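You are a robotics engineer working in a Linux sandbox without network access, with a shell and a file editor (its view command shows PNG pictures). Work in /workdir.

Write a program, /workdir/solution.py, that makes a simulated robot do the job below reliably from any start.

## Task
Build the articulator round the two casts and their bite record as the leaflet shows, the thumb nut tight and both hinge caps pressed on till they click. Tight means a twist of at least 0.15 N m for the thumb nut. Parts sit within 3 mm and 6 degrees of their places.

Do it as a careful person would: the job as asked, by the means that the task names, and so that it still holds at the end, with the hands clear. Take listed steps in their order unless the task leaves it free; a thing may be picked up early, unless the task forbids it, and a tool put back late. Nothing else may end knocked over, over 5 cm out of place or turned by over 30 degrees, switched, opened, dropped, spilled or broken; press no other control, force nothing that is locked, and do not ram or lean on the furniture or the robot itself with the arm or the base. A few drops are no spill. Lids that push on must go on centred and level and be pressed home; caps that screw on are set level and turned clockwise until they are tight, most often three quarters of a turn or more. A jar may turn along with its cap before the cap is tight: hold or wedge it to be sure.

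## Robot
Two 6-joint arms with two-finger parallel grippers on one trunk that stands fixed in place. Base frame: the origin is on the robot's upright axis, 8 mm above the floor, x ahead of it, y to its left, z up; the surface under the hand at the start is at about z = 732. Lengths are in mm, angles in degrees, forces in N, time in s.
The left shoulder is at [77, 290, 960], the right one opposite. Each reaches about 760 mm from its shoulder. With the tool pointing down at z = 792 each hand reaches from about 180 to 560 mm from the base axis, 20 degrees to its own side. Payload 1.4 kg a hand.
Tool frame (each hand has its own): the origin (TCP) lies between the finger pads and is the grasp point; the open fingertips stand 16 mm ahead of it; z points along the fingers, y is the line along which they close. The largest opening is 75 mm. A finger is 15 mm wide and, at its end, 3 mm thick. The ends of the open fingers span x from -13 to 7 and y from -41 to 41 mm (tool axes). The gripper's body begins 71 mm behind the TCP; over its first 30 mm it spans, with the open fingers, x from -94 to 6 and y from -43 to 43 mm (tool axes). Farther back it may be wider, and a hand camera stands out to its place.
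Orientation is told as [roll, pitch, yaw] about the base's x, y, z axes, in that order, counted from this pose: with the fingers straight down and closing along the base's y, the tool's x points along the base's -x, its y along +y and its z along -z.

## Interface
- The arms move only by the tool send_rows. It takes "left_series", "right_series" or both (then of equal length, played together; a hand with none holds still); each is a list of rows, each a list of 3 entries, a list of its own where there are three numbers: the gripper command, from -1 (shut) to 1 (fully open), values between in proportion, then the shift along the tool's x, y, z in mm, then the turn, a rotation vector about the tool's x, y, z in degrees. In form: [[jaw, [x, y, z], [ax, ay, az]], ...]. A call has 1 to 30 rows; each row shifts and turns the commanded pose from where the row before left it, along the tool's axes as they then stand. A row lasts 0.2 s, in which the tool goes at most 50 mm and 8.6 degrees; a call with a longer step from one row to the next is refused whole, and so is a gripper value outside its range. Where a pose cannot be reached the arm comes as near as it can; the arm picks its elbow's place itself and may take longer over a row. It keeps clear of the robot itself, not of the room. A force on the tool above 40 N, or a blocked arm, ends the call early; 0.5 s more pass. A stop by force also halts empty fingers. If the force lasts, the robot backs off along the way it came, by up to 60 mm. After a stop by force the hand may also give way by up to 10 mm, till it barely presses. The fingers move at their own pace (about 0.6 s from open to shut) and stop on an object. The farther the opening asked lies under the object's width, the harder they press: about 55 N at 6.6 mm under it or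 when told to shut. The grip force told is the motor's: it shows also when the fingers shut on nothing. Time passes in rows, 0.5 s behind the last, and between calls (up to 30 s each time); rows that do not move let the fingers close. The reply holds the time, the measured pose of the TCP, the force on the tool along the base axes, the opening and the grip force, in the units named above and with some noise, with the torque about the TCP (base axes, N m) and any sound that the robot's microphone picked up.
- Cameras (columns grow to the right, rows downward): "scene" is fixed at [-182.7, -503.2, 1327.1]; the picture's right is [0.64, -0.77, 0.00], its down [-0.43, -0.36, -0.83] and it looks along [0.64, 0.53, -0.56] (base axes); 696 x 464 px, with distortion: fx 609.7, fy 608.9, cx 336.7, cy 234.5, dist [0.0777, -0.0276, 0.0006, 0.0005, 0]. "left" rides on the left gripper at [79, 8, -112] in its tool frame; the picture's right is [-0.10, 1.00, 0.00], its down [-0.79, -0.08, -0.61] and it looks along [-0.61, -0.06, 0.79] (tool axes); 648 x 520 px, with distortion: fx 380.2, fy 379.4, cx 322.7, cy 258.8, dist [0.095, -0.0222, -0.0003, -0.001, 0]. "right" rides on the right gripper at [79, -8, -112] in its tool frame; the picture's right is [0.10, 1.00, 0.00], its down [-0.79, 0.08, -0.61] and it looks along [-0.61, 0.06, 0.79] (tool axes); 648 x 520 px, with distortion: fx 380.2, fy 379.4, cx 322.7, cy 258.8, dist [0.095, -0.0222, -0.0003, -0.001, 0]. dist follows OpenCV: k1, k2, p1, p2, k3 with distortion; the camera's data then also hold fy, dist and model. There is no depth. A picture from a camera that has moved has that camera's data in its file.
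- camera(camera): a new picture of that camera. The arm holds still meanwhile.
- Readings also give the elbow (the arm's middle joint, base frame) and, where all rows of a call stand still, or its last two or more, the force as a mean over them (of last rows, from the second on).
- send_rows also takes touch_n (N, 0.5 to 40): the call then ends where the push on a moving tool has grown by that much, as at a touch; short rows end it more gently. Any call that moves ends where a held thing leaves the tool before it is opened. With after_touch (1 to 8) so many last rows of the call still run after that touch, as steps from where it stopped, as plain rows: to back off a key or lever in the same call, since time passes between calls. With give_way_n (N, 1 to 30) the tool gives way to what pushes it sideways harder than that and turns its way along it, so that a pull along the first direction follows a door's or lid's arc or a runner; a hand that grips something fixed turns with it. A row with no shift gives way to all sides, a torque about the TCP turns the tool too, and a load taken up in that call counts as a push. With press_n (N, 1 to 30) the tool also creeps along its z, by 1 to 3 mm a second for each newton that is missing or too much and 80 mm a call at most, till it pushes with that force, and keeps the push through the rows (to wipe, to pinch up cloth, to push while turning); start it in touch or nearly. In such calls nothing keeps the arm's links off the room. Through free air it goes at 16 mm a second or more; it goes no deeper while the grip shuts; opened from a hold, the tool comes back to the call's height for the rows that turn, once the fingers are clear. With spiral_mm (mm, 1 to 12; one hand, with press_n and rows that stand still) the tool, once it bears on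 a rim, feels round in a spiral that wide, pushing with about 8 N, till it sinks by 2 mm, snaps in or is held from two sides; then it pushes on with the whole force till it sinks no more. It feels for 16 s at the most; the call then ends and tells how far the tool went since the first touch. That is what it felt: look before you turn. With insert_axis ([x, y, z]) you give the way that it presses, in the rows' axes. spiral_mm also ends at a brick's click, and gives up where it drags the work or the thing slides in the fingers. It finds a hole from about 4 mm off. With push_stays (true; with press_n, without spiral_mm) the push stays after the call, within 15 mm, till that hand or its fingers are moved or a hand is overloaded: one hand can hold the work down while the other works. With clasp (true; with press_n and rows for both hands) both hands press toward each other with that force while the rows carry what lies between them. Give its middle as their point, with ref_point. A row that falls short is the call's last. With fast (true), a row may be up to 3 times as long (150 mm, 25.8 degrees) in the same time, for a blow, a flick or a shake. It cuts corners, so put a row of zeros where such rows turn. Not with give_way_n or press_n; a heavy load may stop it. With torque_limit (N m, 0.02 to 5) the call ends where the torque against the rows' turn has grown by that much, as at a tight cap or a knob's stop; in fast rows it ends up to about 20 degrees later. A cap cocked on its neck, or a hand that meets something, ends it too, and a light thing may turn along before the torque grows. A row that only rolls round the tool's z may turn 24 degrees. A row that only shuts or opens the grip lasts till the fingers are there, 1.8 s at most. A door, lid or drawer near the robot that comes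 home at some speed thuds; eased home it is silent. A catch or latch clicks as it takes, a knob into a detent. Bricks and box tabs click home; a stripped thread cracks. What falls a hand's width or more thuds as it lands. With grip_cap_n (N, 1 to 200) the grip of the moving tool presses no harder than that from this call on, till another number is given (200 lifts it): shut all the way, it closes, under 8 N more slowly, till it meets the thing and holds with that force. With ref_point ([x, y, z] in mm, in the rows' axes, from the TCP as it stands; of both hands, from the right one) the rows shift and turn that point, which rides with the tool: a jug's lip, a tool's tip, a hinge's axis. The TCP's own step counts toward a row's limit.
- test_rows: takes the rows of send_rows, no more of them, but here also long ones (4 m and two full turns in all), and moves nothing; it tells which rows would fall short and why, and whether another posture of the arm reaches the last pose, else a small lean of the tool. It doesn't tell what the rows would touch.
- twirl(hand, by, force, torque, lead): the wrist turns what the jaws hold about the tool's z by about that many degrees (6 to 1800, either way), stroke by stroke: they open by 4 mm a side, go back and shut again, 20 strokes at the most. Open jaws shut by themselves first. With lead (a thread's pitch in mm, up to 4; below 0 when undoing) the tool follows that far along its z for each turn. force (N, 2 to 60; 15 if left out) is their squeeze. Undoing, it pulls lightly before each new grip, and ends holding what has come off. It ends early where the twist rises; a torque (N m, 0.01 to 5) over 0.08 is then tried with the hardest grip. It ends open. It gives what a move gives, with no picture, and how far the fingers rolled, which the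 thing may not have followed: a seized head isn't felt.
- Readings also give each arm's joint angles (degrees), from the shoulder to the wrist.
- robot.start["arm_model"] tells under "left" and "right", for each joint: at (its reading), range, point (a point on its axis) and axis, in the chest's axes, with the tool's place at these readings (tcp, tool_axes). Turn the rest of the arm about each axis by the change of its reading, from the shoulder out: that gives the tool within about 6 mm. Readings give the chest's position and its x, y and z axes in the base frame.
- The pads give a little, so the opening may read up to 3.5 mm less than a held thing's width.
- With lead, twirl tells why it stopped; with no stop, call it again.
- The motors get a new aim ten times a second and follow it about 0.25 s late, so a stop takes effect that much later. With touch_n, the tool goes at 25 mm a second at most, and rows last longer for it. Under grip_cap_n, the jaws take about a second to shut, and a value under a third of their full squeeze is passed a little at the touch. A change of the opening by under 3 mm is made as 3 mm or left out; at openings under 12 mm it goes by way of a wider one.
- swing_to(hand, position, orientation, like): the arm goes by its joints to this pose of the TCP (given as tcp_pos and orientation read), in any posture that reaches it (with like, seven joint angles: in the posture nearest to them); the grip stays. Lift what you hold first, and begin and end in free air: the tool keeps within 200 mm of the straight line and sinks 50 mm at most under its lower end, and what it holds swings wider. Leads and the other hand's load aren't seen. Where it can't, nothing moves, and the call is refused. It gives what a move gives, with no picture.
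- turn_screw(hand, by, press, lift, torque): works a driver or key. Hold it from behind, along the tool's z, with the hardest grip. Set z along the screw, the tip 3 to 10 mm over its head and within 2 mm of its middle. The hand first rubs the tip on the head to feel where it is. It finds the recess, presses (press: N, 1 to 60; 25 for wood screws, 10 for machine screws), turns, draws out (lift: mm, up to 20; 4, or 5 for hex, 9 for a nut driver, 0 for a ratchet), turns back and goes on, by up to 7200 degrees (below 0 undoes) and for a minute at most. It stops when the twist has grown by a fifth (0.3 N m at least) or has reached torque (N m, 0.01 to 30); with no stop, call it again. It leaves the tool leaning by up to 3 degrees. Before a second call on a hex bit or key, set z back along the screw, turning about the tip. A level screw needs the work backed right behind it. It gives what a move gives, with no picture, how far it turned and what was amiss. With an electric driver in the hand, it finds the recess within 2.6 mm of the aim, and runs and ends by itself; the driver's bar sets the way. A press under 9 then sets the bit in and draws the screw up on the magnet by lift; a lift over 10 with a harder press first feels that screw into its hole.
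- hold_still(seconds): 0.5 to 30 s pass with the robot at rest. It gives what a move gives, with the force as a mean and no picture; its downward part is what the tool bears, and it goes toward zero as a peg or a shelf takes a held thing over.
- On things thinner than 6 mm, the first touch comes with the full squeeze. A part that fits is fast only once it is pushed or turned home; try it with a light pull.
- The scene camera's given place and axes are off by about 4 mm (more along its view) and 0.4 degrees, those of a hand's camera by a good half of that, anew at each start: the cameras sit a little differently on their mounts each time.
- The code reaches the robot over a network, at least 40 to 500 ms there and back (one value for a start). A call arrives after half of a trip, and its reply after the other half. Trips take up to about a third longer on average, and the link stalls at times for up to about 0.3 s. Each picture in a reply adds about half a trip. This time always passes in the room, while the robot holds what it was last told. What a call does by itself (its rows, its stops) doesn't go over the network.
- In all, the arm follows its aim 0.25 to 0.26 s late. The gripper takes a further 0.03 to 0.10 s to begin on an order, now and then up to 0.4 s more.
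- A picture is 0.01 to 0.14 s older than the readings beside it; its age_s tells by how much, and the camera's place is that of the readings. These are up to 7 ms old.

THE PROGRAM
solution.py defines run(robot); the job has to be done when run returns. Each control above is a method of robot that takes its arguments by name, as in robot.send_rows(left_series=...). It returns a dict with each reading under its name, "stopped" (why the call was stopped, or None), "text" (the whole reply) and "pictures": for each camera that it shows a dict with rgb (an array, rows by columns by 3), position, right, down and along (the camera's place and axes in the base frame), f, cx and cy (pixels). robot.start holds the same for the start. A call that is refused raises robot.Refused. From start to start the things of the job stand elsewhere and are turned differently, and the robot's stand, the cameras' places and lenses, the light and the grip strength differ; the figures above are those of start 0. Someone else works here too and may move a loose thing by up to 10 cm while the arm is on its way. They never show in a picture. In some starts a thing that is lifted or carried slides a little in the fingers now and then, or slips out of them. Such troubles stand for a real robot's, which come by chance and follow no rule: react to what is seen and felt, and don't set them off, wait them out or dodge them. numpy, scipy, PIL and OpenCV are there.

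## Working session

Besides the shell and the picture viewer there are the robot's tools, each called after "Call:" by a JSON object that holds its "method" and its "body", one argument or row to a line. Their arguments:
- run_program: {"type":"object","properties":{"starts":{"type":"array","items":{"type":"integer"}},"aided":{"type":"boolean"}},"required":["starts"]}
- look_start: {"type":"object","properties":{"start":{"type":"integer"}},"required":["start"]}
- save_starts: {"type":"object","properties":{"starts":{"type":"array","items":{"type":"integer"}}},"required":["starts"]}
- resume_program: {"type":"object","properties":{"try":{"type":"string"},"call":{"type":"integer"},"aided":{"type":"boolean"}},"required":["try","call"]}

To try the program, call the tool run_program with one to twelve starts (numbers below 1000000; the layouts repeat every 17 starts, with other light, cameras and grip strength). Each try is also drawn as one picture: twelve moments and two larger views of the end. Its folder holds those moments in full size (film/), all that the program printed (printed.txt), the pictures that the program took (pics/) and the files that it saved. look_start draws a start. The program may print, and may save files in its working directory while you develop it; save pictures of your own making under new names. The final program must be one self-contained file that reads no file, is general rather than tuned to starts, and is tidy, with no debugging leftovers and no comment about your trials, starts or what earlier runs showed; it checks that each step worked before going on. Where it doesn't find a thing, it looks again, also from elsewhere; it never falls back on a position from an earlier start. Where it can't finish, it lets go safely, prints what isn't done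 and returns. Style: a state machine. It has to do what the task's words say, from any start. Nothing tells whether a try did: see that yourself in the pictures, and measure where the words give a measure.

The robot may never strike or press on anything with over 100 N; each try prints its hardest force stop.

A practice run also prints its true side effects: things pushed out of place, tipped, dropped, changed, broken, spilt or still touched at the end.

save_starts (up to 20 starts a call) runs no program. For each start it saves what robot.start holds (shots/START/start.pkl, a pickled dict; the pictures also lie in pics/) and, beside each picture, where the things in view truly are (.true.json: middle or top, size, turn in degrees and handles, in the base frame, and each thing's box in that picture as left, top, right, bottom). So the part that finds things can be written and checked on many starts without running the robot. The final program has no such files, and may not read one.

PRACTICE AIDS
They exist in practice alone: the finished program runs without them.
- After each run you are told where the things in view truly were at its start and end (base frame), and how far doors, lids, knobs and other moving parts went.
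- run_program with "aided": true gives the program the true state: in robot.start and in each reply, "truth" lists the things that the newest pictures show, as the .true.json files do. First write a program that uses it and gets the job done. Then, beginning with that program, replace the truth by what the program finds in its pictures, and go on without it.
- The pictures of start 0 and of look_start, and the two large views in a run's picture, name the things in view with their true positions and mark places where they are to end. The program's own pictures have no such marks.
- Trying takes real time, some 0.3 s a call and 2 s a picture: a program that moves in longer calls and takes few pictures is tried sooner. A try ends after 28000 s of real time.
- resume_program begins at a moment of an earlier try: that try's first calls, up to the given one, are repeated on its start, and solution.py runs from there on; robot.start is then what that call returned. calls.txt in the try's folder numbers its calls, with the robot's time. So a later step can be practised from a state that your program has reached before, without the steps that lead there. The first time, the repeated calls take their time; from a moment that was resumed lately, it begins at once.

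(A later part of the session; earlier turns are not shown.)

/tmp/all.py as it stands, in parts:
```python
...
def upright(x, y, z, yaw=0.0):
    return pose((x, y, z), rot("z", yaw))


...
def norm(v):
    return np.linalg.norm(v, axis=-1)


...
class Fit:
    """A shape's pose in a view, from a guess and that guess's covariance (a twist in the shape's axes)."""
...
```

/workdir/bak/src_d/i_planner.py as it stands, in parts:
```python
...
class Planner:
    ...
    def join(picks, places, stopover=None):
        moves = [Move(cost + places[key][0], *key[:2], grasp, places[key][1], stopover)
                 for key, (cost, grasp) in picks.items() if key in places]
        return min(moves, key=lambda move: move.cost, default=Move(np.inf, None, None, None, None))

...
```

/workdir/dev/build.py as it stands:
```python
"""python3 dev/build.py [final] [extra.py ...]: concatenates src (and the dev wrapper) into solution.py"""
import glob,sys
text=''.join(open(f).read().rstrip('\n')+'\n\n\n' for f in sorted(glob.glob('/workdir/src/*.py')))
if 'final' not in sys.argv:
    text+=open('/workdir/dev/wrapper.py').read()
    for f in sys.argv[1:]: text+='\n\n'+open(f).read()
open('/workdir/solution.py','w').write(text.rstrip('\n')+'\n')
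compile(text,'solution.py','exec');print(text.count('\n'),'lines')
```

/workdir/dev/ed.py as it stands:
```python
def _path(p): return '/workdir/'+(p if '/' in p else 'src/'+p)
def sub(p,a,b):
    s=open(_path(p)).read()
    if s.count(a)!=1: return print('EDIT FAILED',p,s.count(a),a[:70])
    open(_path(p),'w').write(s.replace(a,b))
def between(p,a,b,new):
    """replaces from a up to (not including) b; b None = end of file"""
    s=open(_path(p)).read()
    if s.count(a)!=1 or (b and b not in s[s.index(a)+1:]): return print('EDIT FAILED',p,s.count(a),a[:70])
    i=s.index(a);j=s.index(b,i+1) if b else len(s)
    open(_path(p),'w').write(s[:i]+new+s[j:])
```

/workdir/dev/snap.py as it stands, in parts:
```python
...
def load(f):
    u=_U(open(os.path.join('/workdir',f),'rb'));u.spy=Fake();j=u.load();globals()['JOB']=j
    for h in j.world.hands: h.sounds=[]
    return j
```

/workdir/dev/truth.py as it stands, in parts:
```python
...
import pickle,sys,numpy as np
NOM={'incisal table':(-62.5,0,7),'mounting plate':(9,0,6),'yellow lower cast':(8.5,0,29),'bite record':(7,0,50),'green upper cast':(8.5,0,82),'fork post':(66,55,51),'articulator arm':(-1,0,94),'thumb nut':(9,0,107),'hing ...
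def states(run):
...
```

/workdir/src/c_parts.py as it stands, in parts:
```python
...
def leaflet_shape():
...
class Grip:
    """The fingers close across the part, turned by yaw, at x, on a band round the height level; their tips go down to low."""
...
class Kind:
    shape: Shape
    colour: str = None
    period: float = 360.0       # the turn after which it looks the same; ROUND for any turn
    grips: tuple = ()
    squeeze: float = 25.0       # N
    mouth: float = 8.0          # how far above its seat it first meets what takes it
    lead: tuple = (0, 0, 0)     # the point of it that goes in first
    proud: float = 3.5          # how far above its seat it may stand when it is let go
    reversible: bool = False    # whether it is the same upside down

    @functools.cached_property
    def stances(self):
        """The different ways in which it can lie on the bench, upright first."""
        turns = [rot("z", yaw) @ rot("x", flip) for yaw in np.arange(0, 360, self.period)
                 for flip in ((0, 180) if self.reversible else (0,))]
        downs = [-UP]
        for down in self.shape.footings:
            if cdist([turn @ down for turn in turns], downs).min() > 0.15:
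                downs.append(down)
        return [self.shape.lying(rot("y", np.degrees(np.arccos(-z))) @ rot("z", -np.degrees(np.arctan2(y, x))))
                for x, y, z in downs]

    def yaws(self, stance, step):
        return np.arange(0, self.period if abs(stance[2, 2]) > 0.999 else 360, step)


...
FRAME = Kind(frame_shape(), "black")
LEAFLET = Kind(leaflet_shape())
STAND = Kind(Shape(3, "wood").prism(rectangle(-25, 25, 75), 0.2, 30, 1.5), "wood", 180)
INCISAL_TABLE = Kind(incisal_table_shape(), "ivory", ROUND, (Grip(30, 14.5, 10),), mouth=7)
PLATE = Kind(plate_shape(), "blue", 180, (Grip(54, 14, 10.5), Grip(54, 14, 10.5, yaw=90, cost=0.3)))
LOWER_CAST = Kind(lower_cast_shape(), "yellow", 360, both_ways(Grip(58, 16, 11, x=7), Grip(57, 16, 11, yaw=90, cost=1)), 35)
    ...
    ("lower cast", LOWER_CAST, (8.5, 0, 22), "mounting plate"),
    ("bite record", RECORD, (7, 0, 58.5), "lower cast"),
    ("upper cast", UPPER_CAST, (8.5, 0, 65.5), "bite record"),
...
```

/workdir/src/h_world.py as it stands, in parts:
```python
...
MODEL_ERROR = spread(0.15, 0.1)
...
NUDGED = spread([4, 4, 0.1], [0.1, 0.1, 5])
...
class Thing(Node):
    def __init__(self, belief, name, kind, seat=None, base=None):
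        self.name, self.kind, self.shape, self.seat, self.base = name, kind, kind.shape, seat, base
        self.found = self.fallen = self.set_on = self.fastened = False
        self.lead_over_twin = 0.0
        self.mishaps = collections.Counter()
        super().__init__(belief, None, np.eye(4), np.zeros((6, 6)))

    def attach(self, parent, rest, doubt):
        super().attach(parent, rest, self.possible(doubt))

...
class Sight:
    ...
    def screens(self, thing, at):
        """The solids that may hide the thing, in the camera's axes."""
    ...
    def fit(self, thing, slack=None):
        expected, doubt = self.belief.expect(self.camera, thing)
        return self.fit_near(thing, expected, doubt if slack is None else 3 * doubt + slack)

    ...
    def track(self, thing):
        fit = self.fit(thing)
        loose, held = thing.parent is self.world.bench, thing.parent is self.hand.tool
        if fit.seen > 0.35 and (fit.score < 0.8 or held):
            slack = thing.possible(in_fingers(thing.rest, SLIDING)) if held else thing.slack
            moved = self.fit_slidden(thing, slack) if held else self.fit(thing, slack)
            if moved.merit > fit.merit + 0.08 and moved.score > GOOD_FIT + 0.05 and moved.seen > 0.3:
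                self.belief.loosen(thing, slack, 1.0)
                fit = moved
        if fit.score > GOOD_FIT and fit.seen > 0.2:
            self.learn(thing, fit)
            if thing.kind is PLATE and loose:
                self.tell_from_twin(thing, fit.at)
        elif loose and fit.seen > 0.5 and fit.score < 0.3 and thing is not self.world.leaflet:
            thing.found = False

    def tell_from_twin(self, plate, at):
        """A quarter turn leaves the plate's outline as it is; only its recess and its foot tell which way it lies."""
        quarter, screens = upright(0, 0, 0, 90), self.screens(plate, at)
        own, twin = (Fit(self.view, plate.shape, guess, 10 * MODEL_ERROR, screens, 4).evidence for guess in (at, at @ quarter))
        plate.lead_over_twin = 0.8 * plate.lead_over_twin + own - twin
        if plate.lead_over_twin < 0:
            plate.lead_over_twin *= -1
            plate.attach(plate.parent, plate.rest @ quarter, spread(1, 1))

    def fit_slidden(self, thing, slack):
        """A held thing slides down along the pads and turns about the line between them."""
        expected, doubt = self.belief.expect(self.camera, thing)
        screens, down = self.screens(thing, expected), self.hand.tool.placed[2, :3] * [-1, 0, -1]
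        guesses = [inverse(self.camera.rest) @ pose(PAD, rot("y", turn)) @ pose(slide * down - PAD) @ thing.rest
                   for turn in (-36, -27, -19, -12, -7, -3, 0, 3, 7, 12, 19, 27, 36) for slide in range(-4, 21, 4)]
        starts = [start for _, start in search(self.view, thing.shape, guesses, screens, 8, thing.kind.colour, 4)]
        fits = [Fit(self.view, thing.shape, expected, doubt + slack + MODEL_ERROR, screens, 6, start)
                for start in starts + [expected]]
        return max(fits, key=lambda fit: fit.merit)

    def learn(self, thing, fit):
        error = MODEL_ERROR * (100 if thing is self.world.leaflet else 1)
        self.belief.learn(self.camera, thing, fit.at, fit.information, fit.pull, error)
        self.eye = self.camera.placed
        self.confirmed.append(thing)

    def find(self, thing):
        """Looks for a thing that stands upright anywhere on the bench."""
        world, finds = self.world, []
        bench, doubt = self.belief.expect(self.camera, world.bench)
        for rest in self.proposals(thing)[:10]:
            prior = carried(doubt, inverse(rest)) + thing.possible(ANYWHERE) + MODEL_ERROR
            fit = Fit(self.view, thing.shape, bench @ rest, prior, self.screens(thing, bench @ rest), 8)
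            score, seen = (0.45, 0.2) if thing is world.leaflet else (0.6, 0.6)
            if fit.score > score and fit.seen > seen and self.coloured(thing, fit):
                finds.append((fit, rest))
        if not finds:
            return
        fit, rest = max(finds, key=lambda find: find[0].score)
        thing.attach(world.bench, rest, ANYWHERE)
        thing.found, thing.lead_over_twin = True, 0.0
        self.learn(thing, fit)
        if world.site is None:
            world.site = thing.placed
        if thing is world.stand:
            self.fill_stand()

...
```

View /workdir/runs/030_start30/film.png

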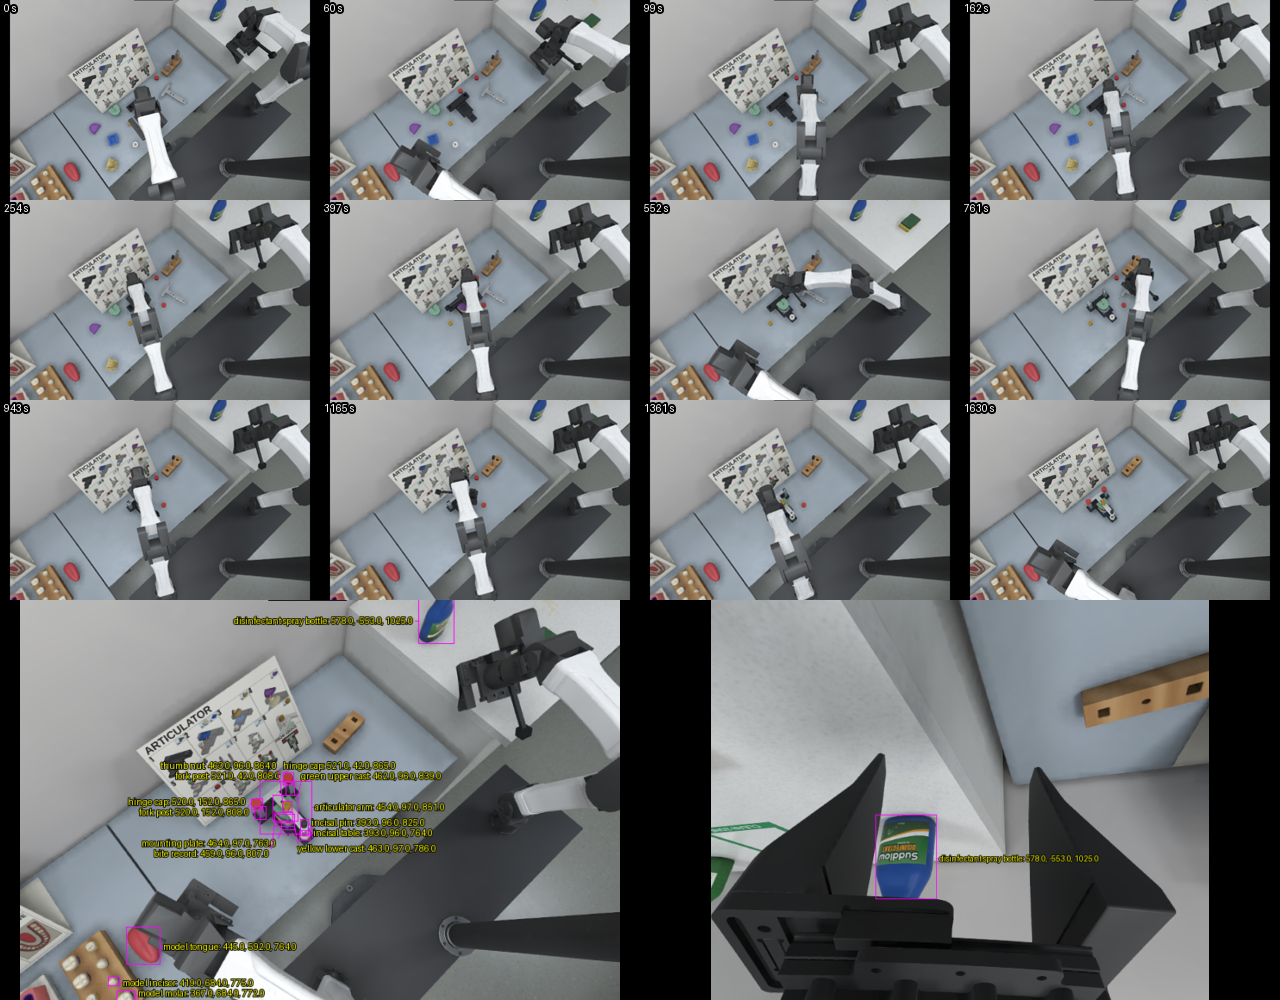

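```bash
cd /workdir/dev && cat > /tmp/t2.py <<'EOF'
from truth import *
import glob,collections,os
for d in sorted(glob.glob('/workdir/runs/0[123][0-9]_start*')):
    r=d.split('/')[-1]
    if r[:3] not in('021','025','026','030','028','013','014','015') or not os.path.exists(d+'/calls.pkl'): continue
    seq=[]
    try:
        for n,st in states(r):
            if 'rec' in st and 'low' in st and abs(st['rec'][2])<1:
                v=(st['low'][0],st['rec'][0],st['upp'][0] if 'upp' in st and abs(st['upp'][2])<2 else '.')
                if not seq or seq[-1]!=v: seq.append(v)
    except Exception as e: continue
    if seq: print(r[:3]+r[9:],'/'.join('%s,%s,%s'%v for v in (seq[0],seq[-1])),'rec-low',min(v[1]-v[0] for v in seq),max(v[1]-v[0] for v in seq),end=' | ')
EOF
./py /tmp/t2.py; echo; cd ..; for r in 030_start30 030_start22 030_start28; do grep -A14 "^TRUE_UP bite" runs/$r/log.txt | grep -E "to target|seat error" | tr -s ' ' | tr '\n' ' '; grep "MISFIT.*\(record\|cast\)" runs/$r/log.txt | tr -s ' ' | tr '\n' ' '; echo; done
```

```text
0141 2,0,2/0,0,0 rec-low -2 0 | 0150 0,0,./0,0,2 rec-low 0 0 | 0151 0,1,./2,1,2 rec-low -1 1 | 0152 2,0,./2,-1,1 rec-low -3 -2 | 0153 2,1,./2,0,2 rec-low -3 -1 | 0155 0,0,./1,0,3 rec-low -1 1 | 02110 -1,-2,./0,0,0 rec-low -2 0 | 02111 0,0,./-1,-1,1 rec-low -2 1 | 0216 0,0,./0,0,0 rec-low -2 0 | 0217 1,1,./1,-1,0 rec-low -2 0 | 0218 2,1,./0,-1,1 rec-low -2 0 | 0219 0,-1,./-1,-2,0 rec-low -1 0 | 02512 2,1,./0,-1,-1 rec-low -3 0 | 02513 0,-2,./0,-1,0 rec-low -2 0 | 02514 0,0,./0,-1,-1 rec-low -2 0 | 02515 1,1,./0,-2,-1 rec-low -2 0 | 0252 1,1,./-1,-1,-1 rec-low -3 0 | 0253 1,0,./0,-1,-1 rec-low -3 -1 | 0254 2,1,./0,-1,-1 rec-low -3 -1 | 0261 2,1,./0,-1,0 rec-low -3 0 | 02613 0,-2,./0,-2,0 rec-low -2 -1 | 02616 1,-1,./1,-2,0 rec-low -3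 -2 | 0262 2,1,./0,-2,-1 rec-low -3 -1 | 02820 2,1,./2,1,2 rec-low -1 -1 | 02824 0,0,./1,-1,0 rec-low -2 0 | 02826 1,0,./1,0,1 rec-low -1 -1 | 02828 0,1,./0,0,0 rec-low 0 1 | 03014 1,0,./1,-1,-1 rec-low -2 -1 | 03016 0,-1,./0,-2,0 rec-low -3 0 | 03019 0,-2,./-1,-1,1 rec-low -3 0 | 03022 1,1,./0,-2,-1 rec-low -2 0 | 03025 -1,-1,./-1,-1,-1 rec-low -3 0 | 03028 0,1,./0,-1,-1 rec-low -2 1 | 03030 0,0,./0,-3,-2 rec-low -3 0 | 0305 0,0,./0,-1,-1 rec-low -3 0 | 
 seat error [ 0.3 -0.82 1.04 0.52 0.23 0.02]  MISFIT lower cast [-0.2 -0.5 0.3 -0.7 0.5 -1.7]  MISFIT bite record [-2. -1.2 0.1 -0.3 0.3 -1.4]  MISFIT upper cast [-0.5 -0.8 0.2 -0. -0.3 -0.2] 
 seat error [-0.08 0.7 1.03 -0.06 -0.22 -0.02]  MISFIT lower cast [-0.3 -0. 0.3 -0.6 0.3 -2.4]  MISFIT bite record [-1.9 0.9 0. -0.2 0.1 -2. ]  MISFIT upper cast [-1.2 0.7 0.2 0.1 -0.4 -1.3] 
 seat error [ 0.53 0.22 0.97 0.06 -0.31 0.4 ]  MISFIT lower cast [ 0.1 0.2 0.4 -0.5 0.3 -2.1]  MISFIT bite record [-1.4 -0.6 0. -0.3 0.1 -1.5]  MISFIT upper cast [-0.5 -0. 0.2 0. -0.1 0.3] 
```

```bash
cd /workdir && sed -i "s/'bite record':(7,0,50)/'bite record':(6,0,50)/" dev/truth.py && sed -i 's/("bite record", RECORD, (7, 0, 58.5)/("bite record", RECORD, (6, 0, 58.5)/' src/c_parts.py && grep -E "rcap|\+llea" runs/030_start16/log.txt | cut -c1-170 | head; sed -n 44,48p runs/030_start16/log.txt; sed -n 44,48p runs/026_start16/log.txt; grep "+rcap" runs/026_start16/log.txt | cut -c1-170; python3 - <<'EOF'
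import pickle
c=pickle.load(open('runs/030_start16/calls.pkl','rb'))
print(next(t for n,k,r in c for t in r.get('truth',[]) if 'leaflet' in t['name']))
print([(i+1,t['box']) for i,(n,k,r) in enumerate(c) if n=='camera' for t in r.get('truth',[]) if t['name']=='hinge cap' and t['centre'][0]>740 and (i<100 or 918<i<1045)])
EOF
```

```text
  look #15 p5 l 1.5s +ffra 93/100, +llea 80/37, +itab 70/65, +mpla 98/100, +lcas 96/100, +ucas 61/70, +lcap 99/100
  look #93 p40 r 0.3s ffra 91/94, itab 88/100, mpla 87/82, lcas 98/100, brec 96/84, ucas 57/78, +rcap 73/68
  look #157 p52 l 0.7s ffra 93/60, ssta 98/25, itab 99/31, mpla 72/95, ucas 63/35, !rcap 2/59
  look #340 p92 l 0.7s llea 77/25, ucas 66/54, lpos 74/86, +rcap 99/61
  look #351 p93 l 1.0s ffra 89/22, ucas 66/53, lpos 59/80, !rcap 22/50
  look #354 p94 l 0.7s llea 71/32, ucas 87/45, lpos 57/78, !rcap 0/61
    frame True False [533.9  98.5 745.3] -86.1 0.2
    leaflet True False [793.   13.  859.4] -86.2 0.1
    stand True False [ 654.6 -147.   744.7] -81.3 0.1
    incisal table False False [ 695.5 -218.2  740.7] -89.3 0.0
    mounting plate True False [531.9 300.3 739.8] -3.2 0.0
    frame True False [533.2  97.8 745.6] -86.1 0.2
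    leaflet True False [784.7 113.9 859.7] -85.9 0.0
    stand True False [ 653.8 -147.8  744.9] -81.4 0.1
    incisal table True False [518.6 439.1 741. ] -90.0 0.0
    mounting plate True False [531.3 299.4 740.1] -3.2 0.0
  look #23 p9 l 0.8s ffra 89/93, llea 80/75, ssta 98/30, mpla 94/100, ucas 78/100, lpos 88/53, +itab 91/100, +rcap 99/79
{'name': 'articulator leaflet', 'centre': [785.0, 120.0, 867.0], 'size': [420.0, 193.0, 265.0], 'yaw': -86.0, 'tilt': 0, 'foot_top_z': [735.0, 1000.0]}Traceback (most recent call last):
  File "<stdin>", line 4, in <module>
KeyError: 'box'
```

```bash
cd /workdir && cat > /tmp/e1.py <<'EOF'
from ed import *
between('h_world.py','    def tell_from_twin(self','    def fit_slidden','''    def tell_from_twins(self, thing, at):
        """Adds up the evidence, picture by picture, for the pose against those that look much like it."""
        own, *others = (Fit(self.view, thing.shape, at @ twin, 10 * MODEL_ERROR, self.screens(thing, at @ twin), 4).evidence
                        for twin in (np.eye(4), *thing.kind.twins))
        thing.lead_over_twins = leads = 0.8 * thing.lead_over_twins + own - np.array(others)
        if leads.min() < 0:
            thing.attach(thing.parent, thing.rest @ thing.kind.twins[leads.argmin()], NUDGED / 4)
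            thing.lead_over_twins = -leads.min()

''')
sub('h_world.py','''            self.learn(thing, fit)
            if thing.kind is PLATE and loose:
                self.tell_from_twin(thing, fit.at)
        elif loose and fit.seen > 0.5 and fit.score < 0.3 and thing is not self.world.leaflet:
            thing.found = False
''','''            self.learn(thing, fit)
        elif loose and fit.seen > 0.5 and fit.score < 0.3 and thing is not self.world.leaflet:
            thing.found = False
        if thing.kind.twins and loose and fit.score > 0.35 and fit.seen > 0.2:
            self.tell_from_twins(thing, fit.at)
''')
sub('h_world.py','self.lead_over_twin = 0.0','self.lead_over_twins = 0.0')
sub('h_world.py','thing.found, thing.lead_over_twin = True, 0.0','thing.found, thing.lead_over_twins = True, 0.0')
sub('c_parts.py','''upside down

''','''upside down
    twins: tuple = ()           # other poses in which it looks nearly the same

''')
sub('c_parts.py','LEAFLET = Kind(leaflet_shape())','LEAFLET = Kind(leaflet_shape(), twins=(upright(0, 100.5, 0, 0), upright(0, -100.5, 0, 0)))')
sub('c_parts.py','Grip(54, 14, 10.5, yaw=90, cost=0.3)))','Grip(54, 14, 10.5, yaw=90, cost=0.3)),\n             twins=(upright(0, 0, 0, 90),))')
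EOF
dev/py /tmp/e1.py; python3 dev/build.py; cat dev/survey_test.py dev/snap.py
```

```text
2661 lines
"""survey_test.py runs... : replays prepare + survey; prints what is missing or wrong, and the plate's lead over its twin"""
from drops import *
import snap
for d in sys.argv[1:]:
    d=os.path.join('/workdir',d);calls=pickle.load(open(d+'/calls.pkl','rb'));log_=open(d+'/log.txt').read()
    n0,n1=(int(re.search(k+r' .*?#(\d+)',log_)[1]) for k in ('SURVEY','CHOOSE'))
    files=[f for f in sorted(glob.glob(d+'/pics/*.png'),key=lambda f:int(os.path.basename(f).split('_')[0])) if '/000_' not in f]
    r=Fake();r.start=pickle.load(open(d+'/start.pkl','rb'));r.start['pictures']={h:pic(d+'/pics/000_%s.png'%h) for h in SIDE}
    w=World(r);k=0;T=[];leads=[];p=w.named['mounting plate']
    for i,(what,a,rep) in enumerate(calls[:n1]):
        if what!='camera': getattr(w,a.get('hand') or ('left' if 'left_series' in a else 'right')).take(rep);continue
        r.file=files[k];k+=1;h=getattr(w,a['camera']);T+=rep.get('truth',[])
        if i<n0: w.study_fingers(h);continue
        s=Sight(w,h,h.picture());s.fits={};s.learned={};snap._study(s)
        t=[x for x in T if x['name']=='mounting plate']
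        if p in s.confirmed and t: leads.append(round(p.lead_over_twin*(1 if abs(wrap(yaw_of(p.placed)-90-t[0]['yaw'],180))<45 else -1)))
    bad=[]
    for q in w.parts:
        t=min([x for x in T if x['name']==TRUE[q.name]],key=lambda x:norm(x['centre']-q.middle),default=None)
        if not q.found: bad.append('no '+q.name)
        elif t and (norm((t['centre']-q.middle)[:2])>25 or (q.kind.period!=ROUND and abs(wrap(yaw_of(q.placed)-90-t['yaw'],q.kind.period))>5)): bad.append('WRONG '+q.name)
    print(d[-11:],leads,bad,flush=True)
"""from snap import * ; job=load('runs/X/s....pkl')"""
import sys,os,glob,json,re,pickle,time
os.environ['OPENBLAS_NUM_THREADS']='1'
text=''.join(open(f).read()+'\n' for f in sorted(glob.glob('/workdir/src/*.py')))+open('/workdir/dev/wrapper.py').read()
open('/tmp/all.py','w').write(text);exec(compile(text,'/tmp/all.py','exec'))
def pic(f):
    d=json.load(open(f[:-3]+'json'));d['rgb']=cv2.imread(f)[...,::-1];return d
class Fake:
    Refused=RuntimeError;pics=0;clock=0;truth=[];n=0
    def camera(s,camera): return {'pictures':{camera:pic(s.file)}}
def load(f):
    u=_U(open(os.path.join('/workdir',f),'rb'));u.spy=Fake();j=u.load();globals()['JOB']=j
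    for h in j.world.hands: h.sounds=[]
    return j
```

```bash
cd /workdir && cat > /tmp/e1.py <<'EOF'
from ed import *
between('dev/survey_test.py',"        t=[x for x in T if x['name']=='mounting plate']","    bad=[]","""        t=[x for c in calls for x in c[2].get('truth',[]) if 'leaflet' in x['name']][:1]
        if w.leaflet in s.fits and s.fits[w.leaflet].seen>.2 and t: leads.append(round(np.min(w.leaflet.lead_over_twins)*(1 if norm((w.leaflet.middle-t[0]['centre'])[:2])<40 else -1)))
""")
sub('dev/survey_test.py',"    bad=[]\n","    bad=[] if w.leaflet.found and t and norm((w.leaflet.middle-t[0]['centre'])[:2])<25 else ['LEAFLET',w.leaflet.found,t and (w.leaflet.middle-t[0]['centre']).round()]\n")
EOF
dev/py /tmp/e1.py; cd dev; (./py survey_test.py $(cd ..; ls -d runs/030_start* runs/028_start*) > /tmp/h1.txt 2>&1 & ./py survey_test.py $(cd ..; ls -d runs/025_start* runs/029_start*) > /tmp/h2.txt 2>&1; wait); cat /tmp/h1.txt /tmp/h2.txt
```

```text
028_start20 [329, 610, 701, 653, 823, 1065, 1098] []
028_start24 [341, 341, 506, 852, 931, 1004, 1256, 1030, 1065] []
028_start26 [286, 413, 348, 700, 934, 929, 1011, 932, 978] []
028_start28 [422, 475, 477, 860, 1061, 1062, 1172, 1095, 1136] []
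030_start14 [495, 401, 553, 825, 945, 1058, 1294, 1032, 1150, 1183] []
030_start16 [284, 261, 672, 713, 915, 1135, 1049] ['no incisal table']
030_start19 [385, 299, 637, 763, 703, 953, 772, 847, 1005, 1029] []
030_start22 [489, 548, 544, 981, 1134, 1287, 1342, 1283, 1265] []
030_start25 [462, 526, 843, 939, 1080, 1307, 1109, 1210] []
030_start28 [388, 509, 504, 939, 1091, 1128, 1226, 1140, 1136] []
030_start30 [333, 268, 444, 804, 832, 995, 1290, 1145, 1115] []
/030_start5 [525, 531, 565, 1025, 1175, 1354, 1378, 1327, 1285] []
/025_start1 [465, 595, 835, 932, 1241, 987, 1197] ['no right cap']
025_start12 [352, 500, 418, 735, 826, 946, 892, 946] []
025_start13 [326, 271, 454, 805, 998, 1315, 1163, 1130] []
025_start14 [479, 384, 559, 812, 945, 1240, 974, 1158] []
025_start15 [378, 297, 476, 891, 973, 1269, 1221, 1167] []
/025_start2 [222, 300, 553, 514, 783, 630, 722, 1015] ['no right cap']
/025_start3 [113, 81, 307, 303, 532, 942] []
/025_start4 [379, 299, 492, 881, 1166, 1394, 1318, 1211] ['WRONG mounting plate']
/025_start5 [505, 483, 541, 978, 1183, 1268, 1241, 1250] []
029_start18 [430, 708, 821, 877, 1196, 959, 1144] []
029_start21 [418, 340, 541, 948, 1006, 1250, 1406, 1256] []
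029_start23 [422, 348, 502, 741, 821, 943, 1167, 928, 924, 1074, 1068] []
029_start27 [364, 288, 357, 844, 910, 968, 1263, 1172, 1140] []
029_start29 [329, 499, 410, 806, 989, 1059, 1116, 1035, 1030] []
```

```bash
cd /workdir/dev && sed -e "s/^        t=\[x for c in calls.*/        q=w.named[os.environ['P']];f=s.learned.get(q) or s.fits.get(q);print(i+1,q.found,q.middle.round(),round(yaw_of(q.placed)-90),f and (round(f.score,2),round(f.seen,2)),np.round(q.lead_over_twins),[(x['centre'],x['yaw']) for x in rep.get('truth',[]) if x['name']==TRUE[q.name]]);t=[]/" survey_test.py > /tmp/st.py; P='mounting plate' ./py /tmp/st.py runs/025_start4 | sed 's/np.float64//g';  P='incisal table' ./py /tmp/st.py runs/030_start16 | sed 's/np.float64//g'
```

```text
15 False [ 0.  0. 10.] -90 None 0.0 [([490.0, 428.0, 751.0], 76.0)]
17 False [ 0.  0. 10.] -90 None 0.0 []
19 False [ 0.  0. 10.] -90 None 0.0 [([490.0, 428.0, 751.0], 76.0)]
21 False [ 0.  0. 10.] -90 None 0.0 [([490.0, 428.0, 751.0], 76.0)]
23 True [500. 429. 746.] -14 ((0.98), (0.72)) 0.0 [([490.0, 428.0, 751.0], 76.0)]
27 True [494. 428. 746.] -15 None 0.0 [([490.0, 428.0, 751.0], 76.0)]
29 True [494. 427. 746.] -15 None 0.0 [([490.0, 428.0, 751.0], 76.0)]
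31 True [495. 427. 746.] -15 (0.0, 0.0) 0.0 [([490.0, 428.0, 751.0], 76.0)]
33 True [495. 428. 746.] -15 None 0.0 [([490.0, 428.0, 751.0], 76.0)]
35 True [495. 427. 747.] -15 None 0.0 [([490.0, 428.0, 751.0], 76.0)]
/025_start4 [] ['LEAFLET', True, [], 'WRONG mounting plate']
15 True [ 692. -222.  744.] -89 ((0.71), (0.65)) 0.0 [([518.0, 441.0, 746.0], 60.0)]
17 True [ 690. -220.  743.] -89 ((0.58), (1.0)) 0.0 [([518.0, 441.0, 746.0], 60.0)]
19 True [ 690. -220.  743.] -89 (0.0, 0.0) 0.0 [([518.0, 441.0, 746.0], 60.0)]
21 True [ 690. -220.  741.] -89 (0.0, 0.0) 0.0 [([518.0, 441.0, 746.0], 60.0)]
23 True [ 689. -220.  742.] -89 (0.0, 0.0) 0.0 [([518.0, 441.0, 746.0], 60.0)]
25 True [ 689. -220.  743.] -89 None 0.0 [([518.0, 441.0, 746.0], 60.0)]
28 True [ 690. -220.  743.] -89 (0.0, 0.0) 0.0 [([518.0, 441.0, 746.0], 60.0)]
30 True [ 691. -220.  743.] -89 ((0.07), (0.29)) 0.0 [([518.0, 441.0, 746.0], 60.0)]
32 True [ 690. -220.  743.] -89 (0.0, 0.0) 0.0 [([518.0, 441.0, 746.0], 60.0)]
34 False [ 691. -220.  741.] -89 ((0.07), (0.66)) 0.0 [([518.0, 441.0, 746.0], 60.0)]
36 False [ 691. -220.  741.] -89 None 0.0 [([518.0, 441.0, 746.0], 60.0)]
38 False [ 690. -220.  741.] -89 None 0.0 [([518.0, 441.0, 746.0], 60.0)]
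030_start16 [] ['LEAFLET', True, [], 'no incisal table']
```

```bash
cd /workdir && cat > /tmp/e1.py <<'EOF'
from ed import *
sub('h_world.py','''        self.learn(thing, fit)
        if world.site is None:''','''        self.learn(thing, fit)
        if thing.kind.twins:
            self.tell_from_twins(thing, fit.at)
        if world.site is None:''')
EOF
dev/py /tmp/e1.py; python3 dev/build.py; python3 - <<'EOF'
import pickle
c=pickle.load(open('runs/030_start14/calls.pkl','rb'))
for i in (315,316,317):
    n,k,r=c[i];print(i+1,n,{a[6:]:b for a,b in r.items() if a.startswith('right_') and 'elbow' not in a and 'joint' not in a}, k.get('grip_cap_n'), r.get('heard'))
print([(i+1,t['centre'],t['yaw'],t['tilt']) for i,(n,k,r) in enumerate(c) if 308<i<328 for t in r.get('truth',[]) if 'arm' in t['name'] and n=='camera'])
EOF
```

```text
2663 lines
316 send_rows {'tcp_pos': [409.8, -121.3, 768.4], 'orientation': [4.4, -26.7, -1.6], 'ft_force': [-0.8, 0.2, -0.2], 'torque': [0.0, -0.03, -0.02], 'finger_gap': 41.5, 'grip_force': 0.0} 40 None
317 send_rows {'tcp_pos': [409.6, -121.7, 768.9], 'orientation': [4.2, -26.5, -1.6], 'ft_force': [0.7, 0.6, -0.1], 'mean force': [-1.45, -0.13, 1.28], 'torque': [-0.07, 0.02, 0.01], 'finger_gap': 27.0, 'grip_force': 8.7} 50 None
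318 swing_to {'tcp_pos': [409.5, -121.6, 768.9], 'orientation': [4.2, -26.5, -1.6], 'ft_force': [-1.4, 0.0, -0.3], 'torque': [0.01, -0.01, 0.03], 'finger_gap': 26.0, 'grip_force': 5.0} None None
[(311, [397.0, -130.0, 749.0], -90.0, 0), (314, [397.0, -130.0, 749.0], -90.0, 0), (324, [397.0, -130.0, 749.0], -89.0, 0), (328, [397.0, -130.0, 749.0], -89.0, 0)]
```

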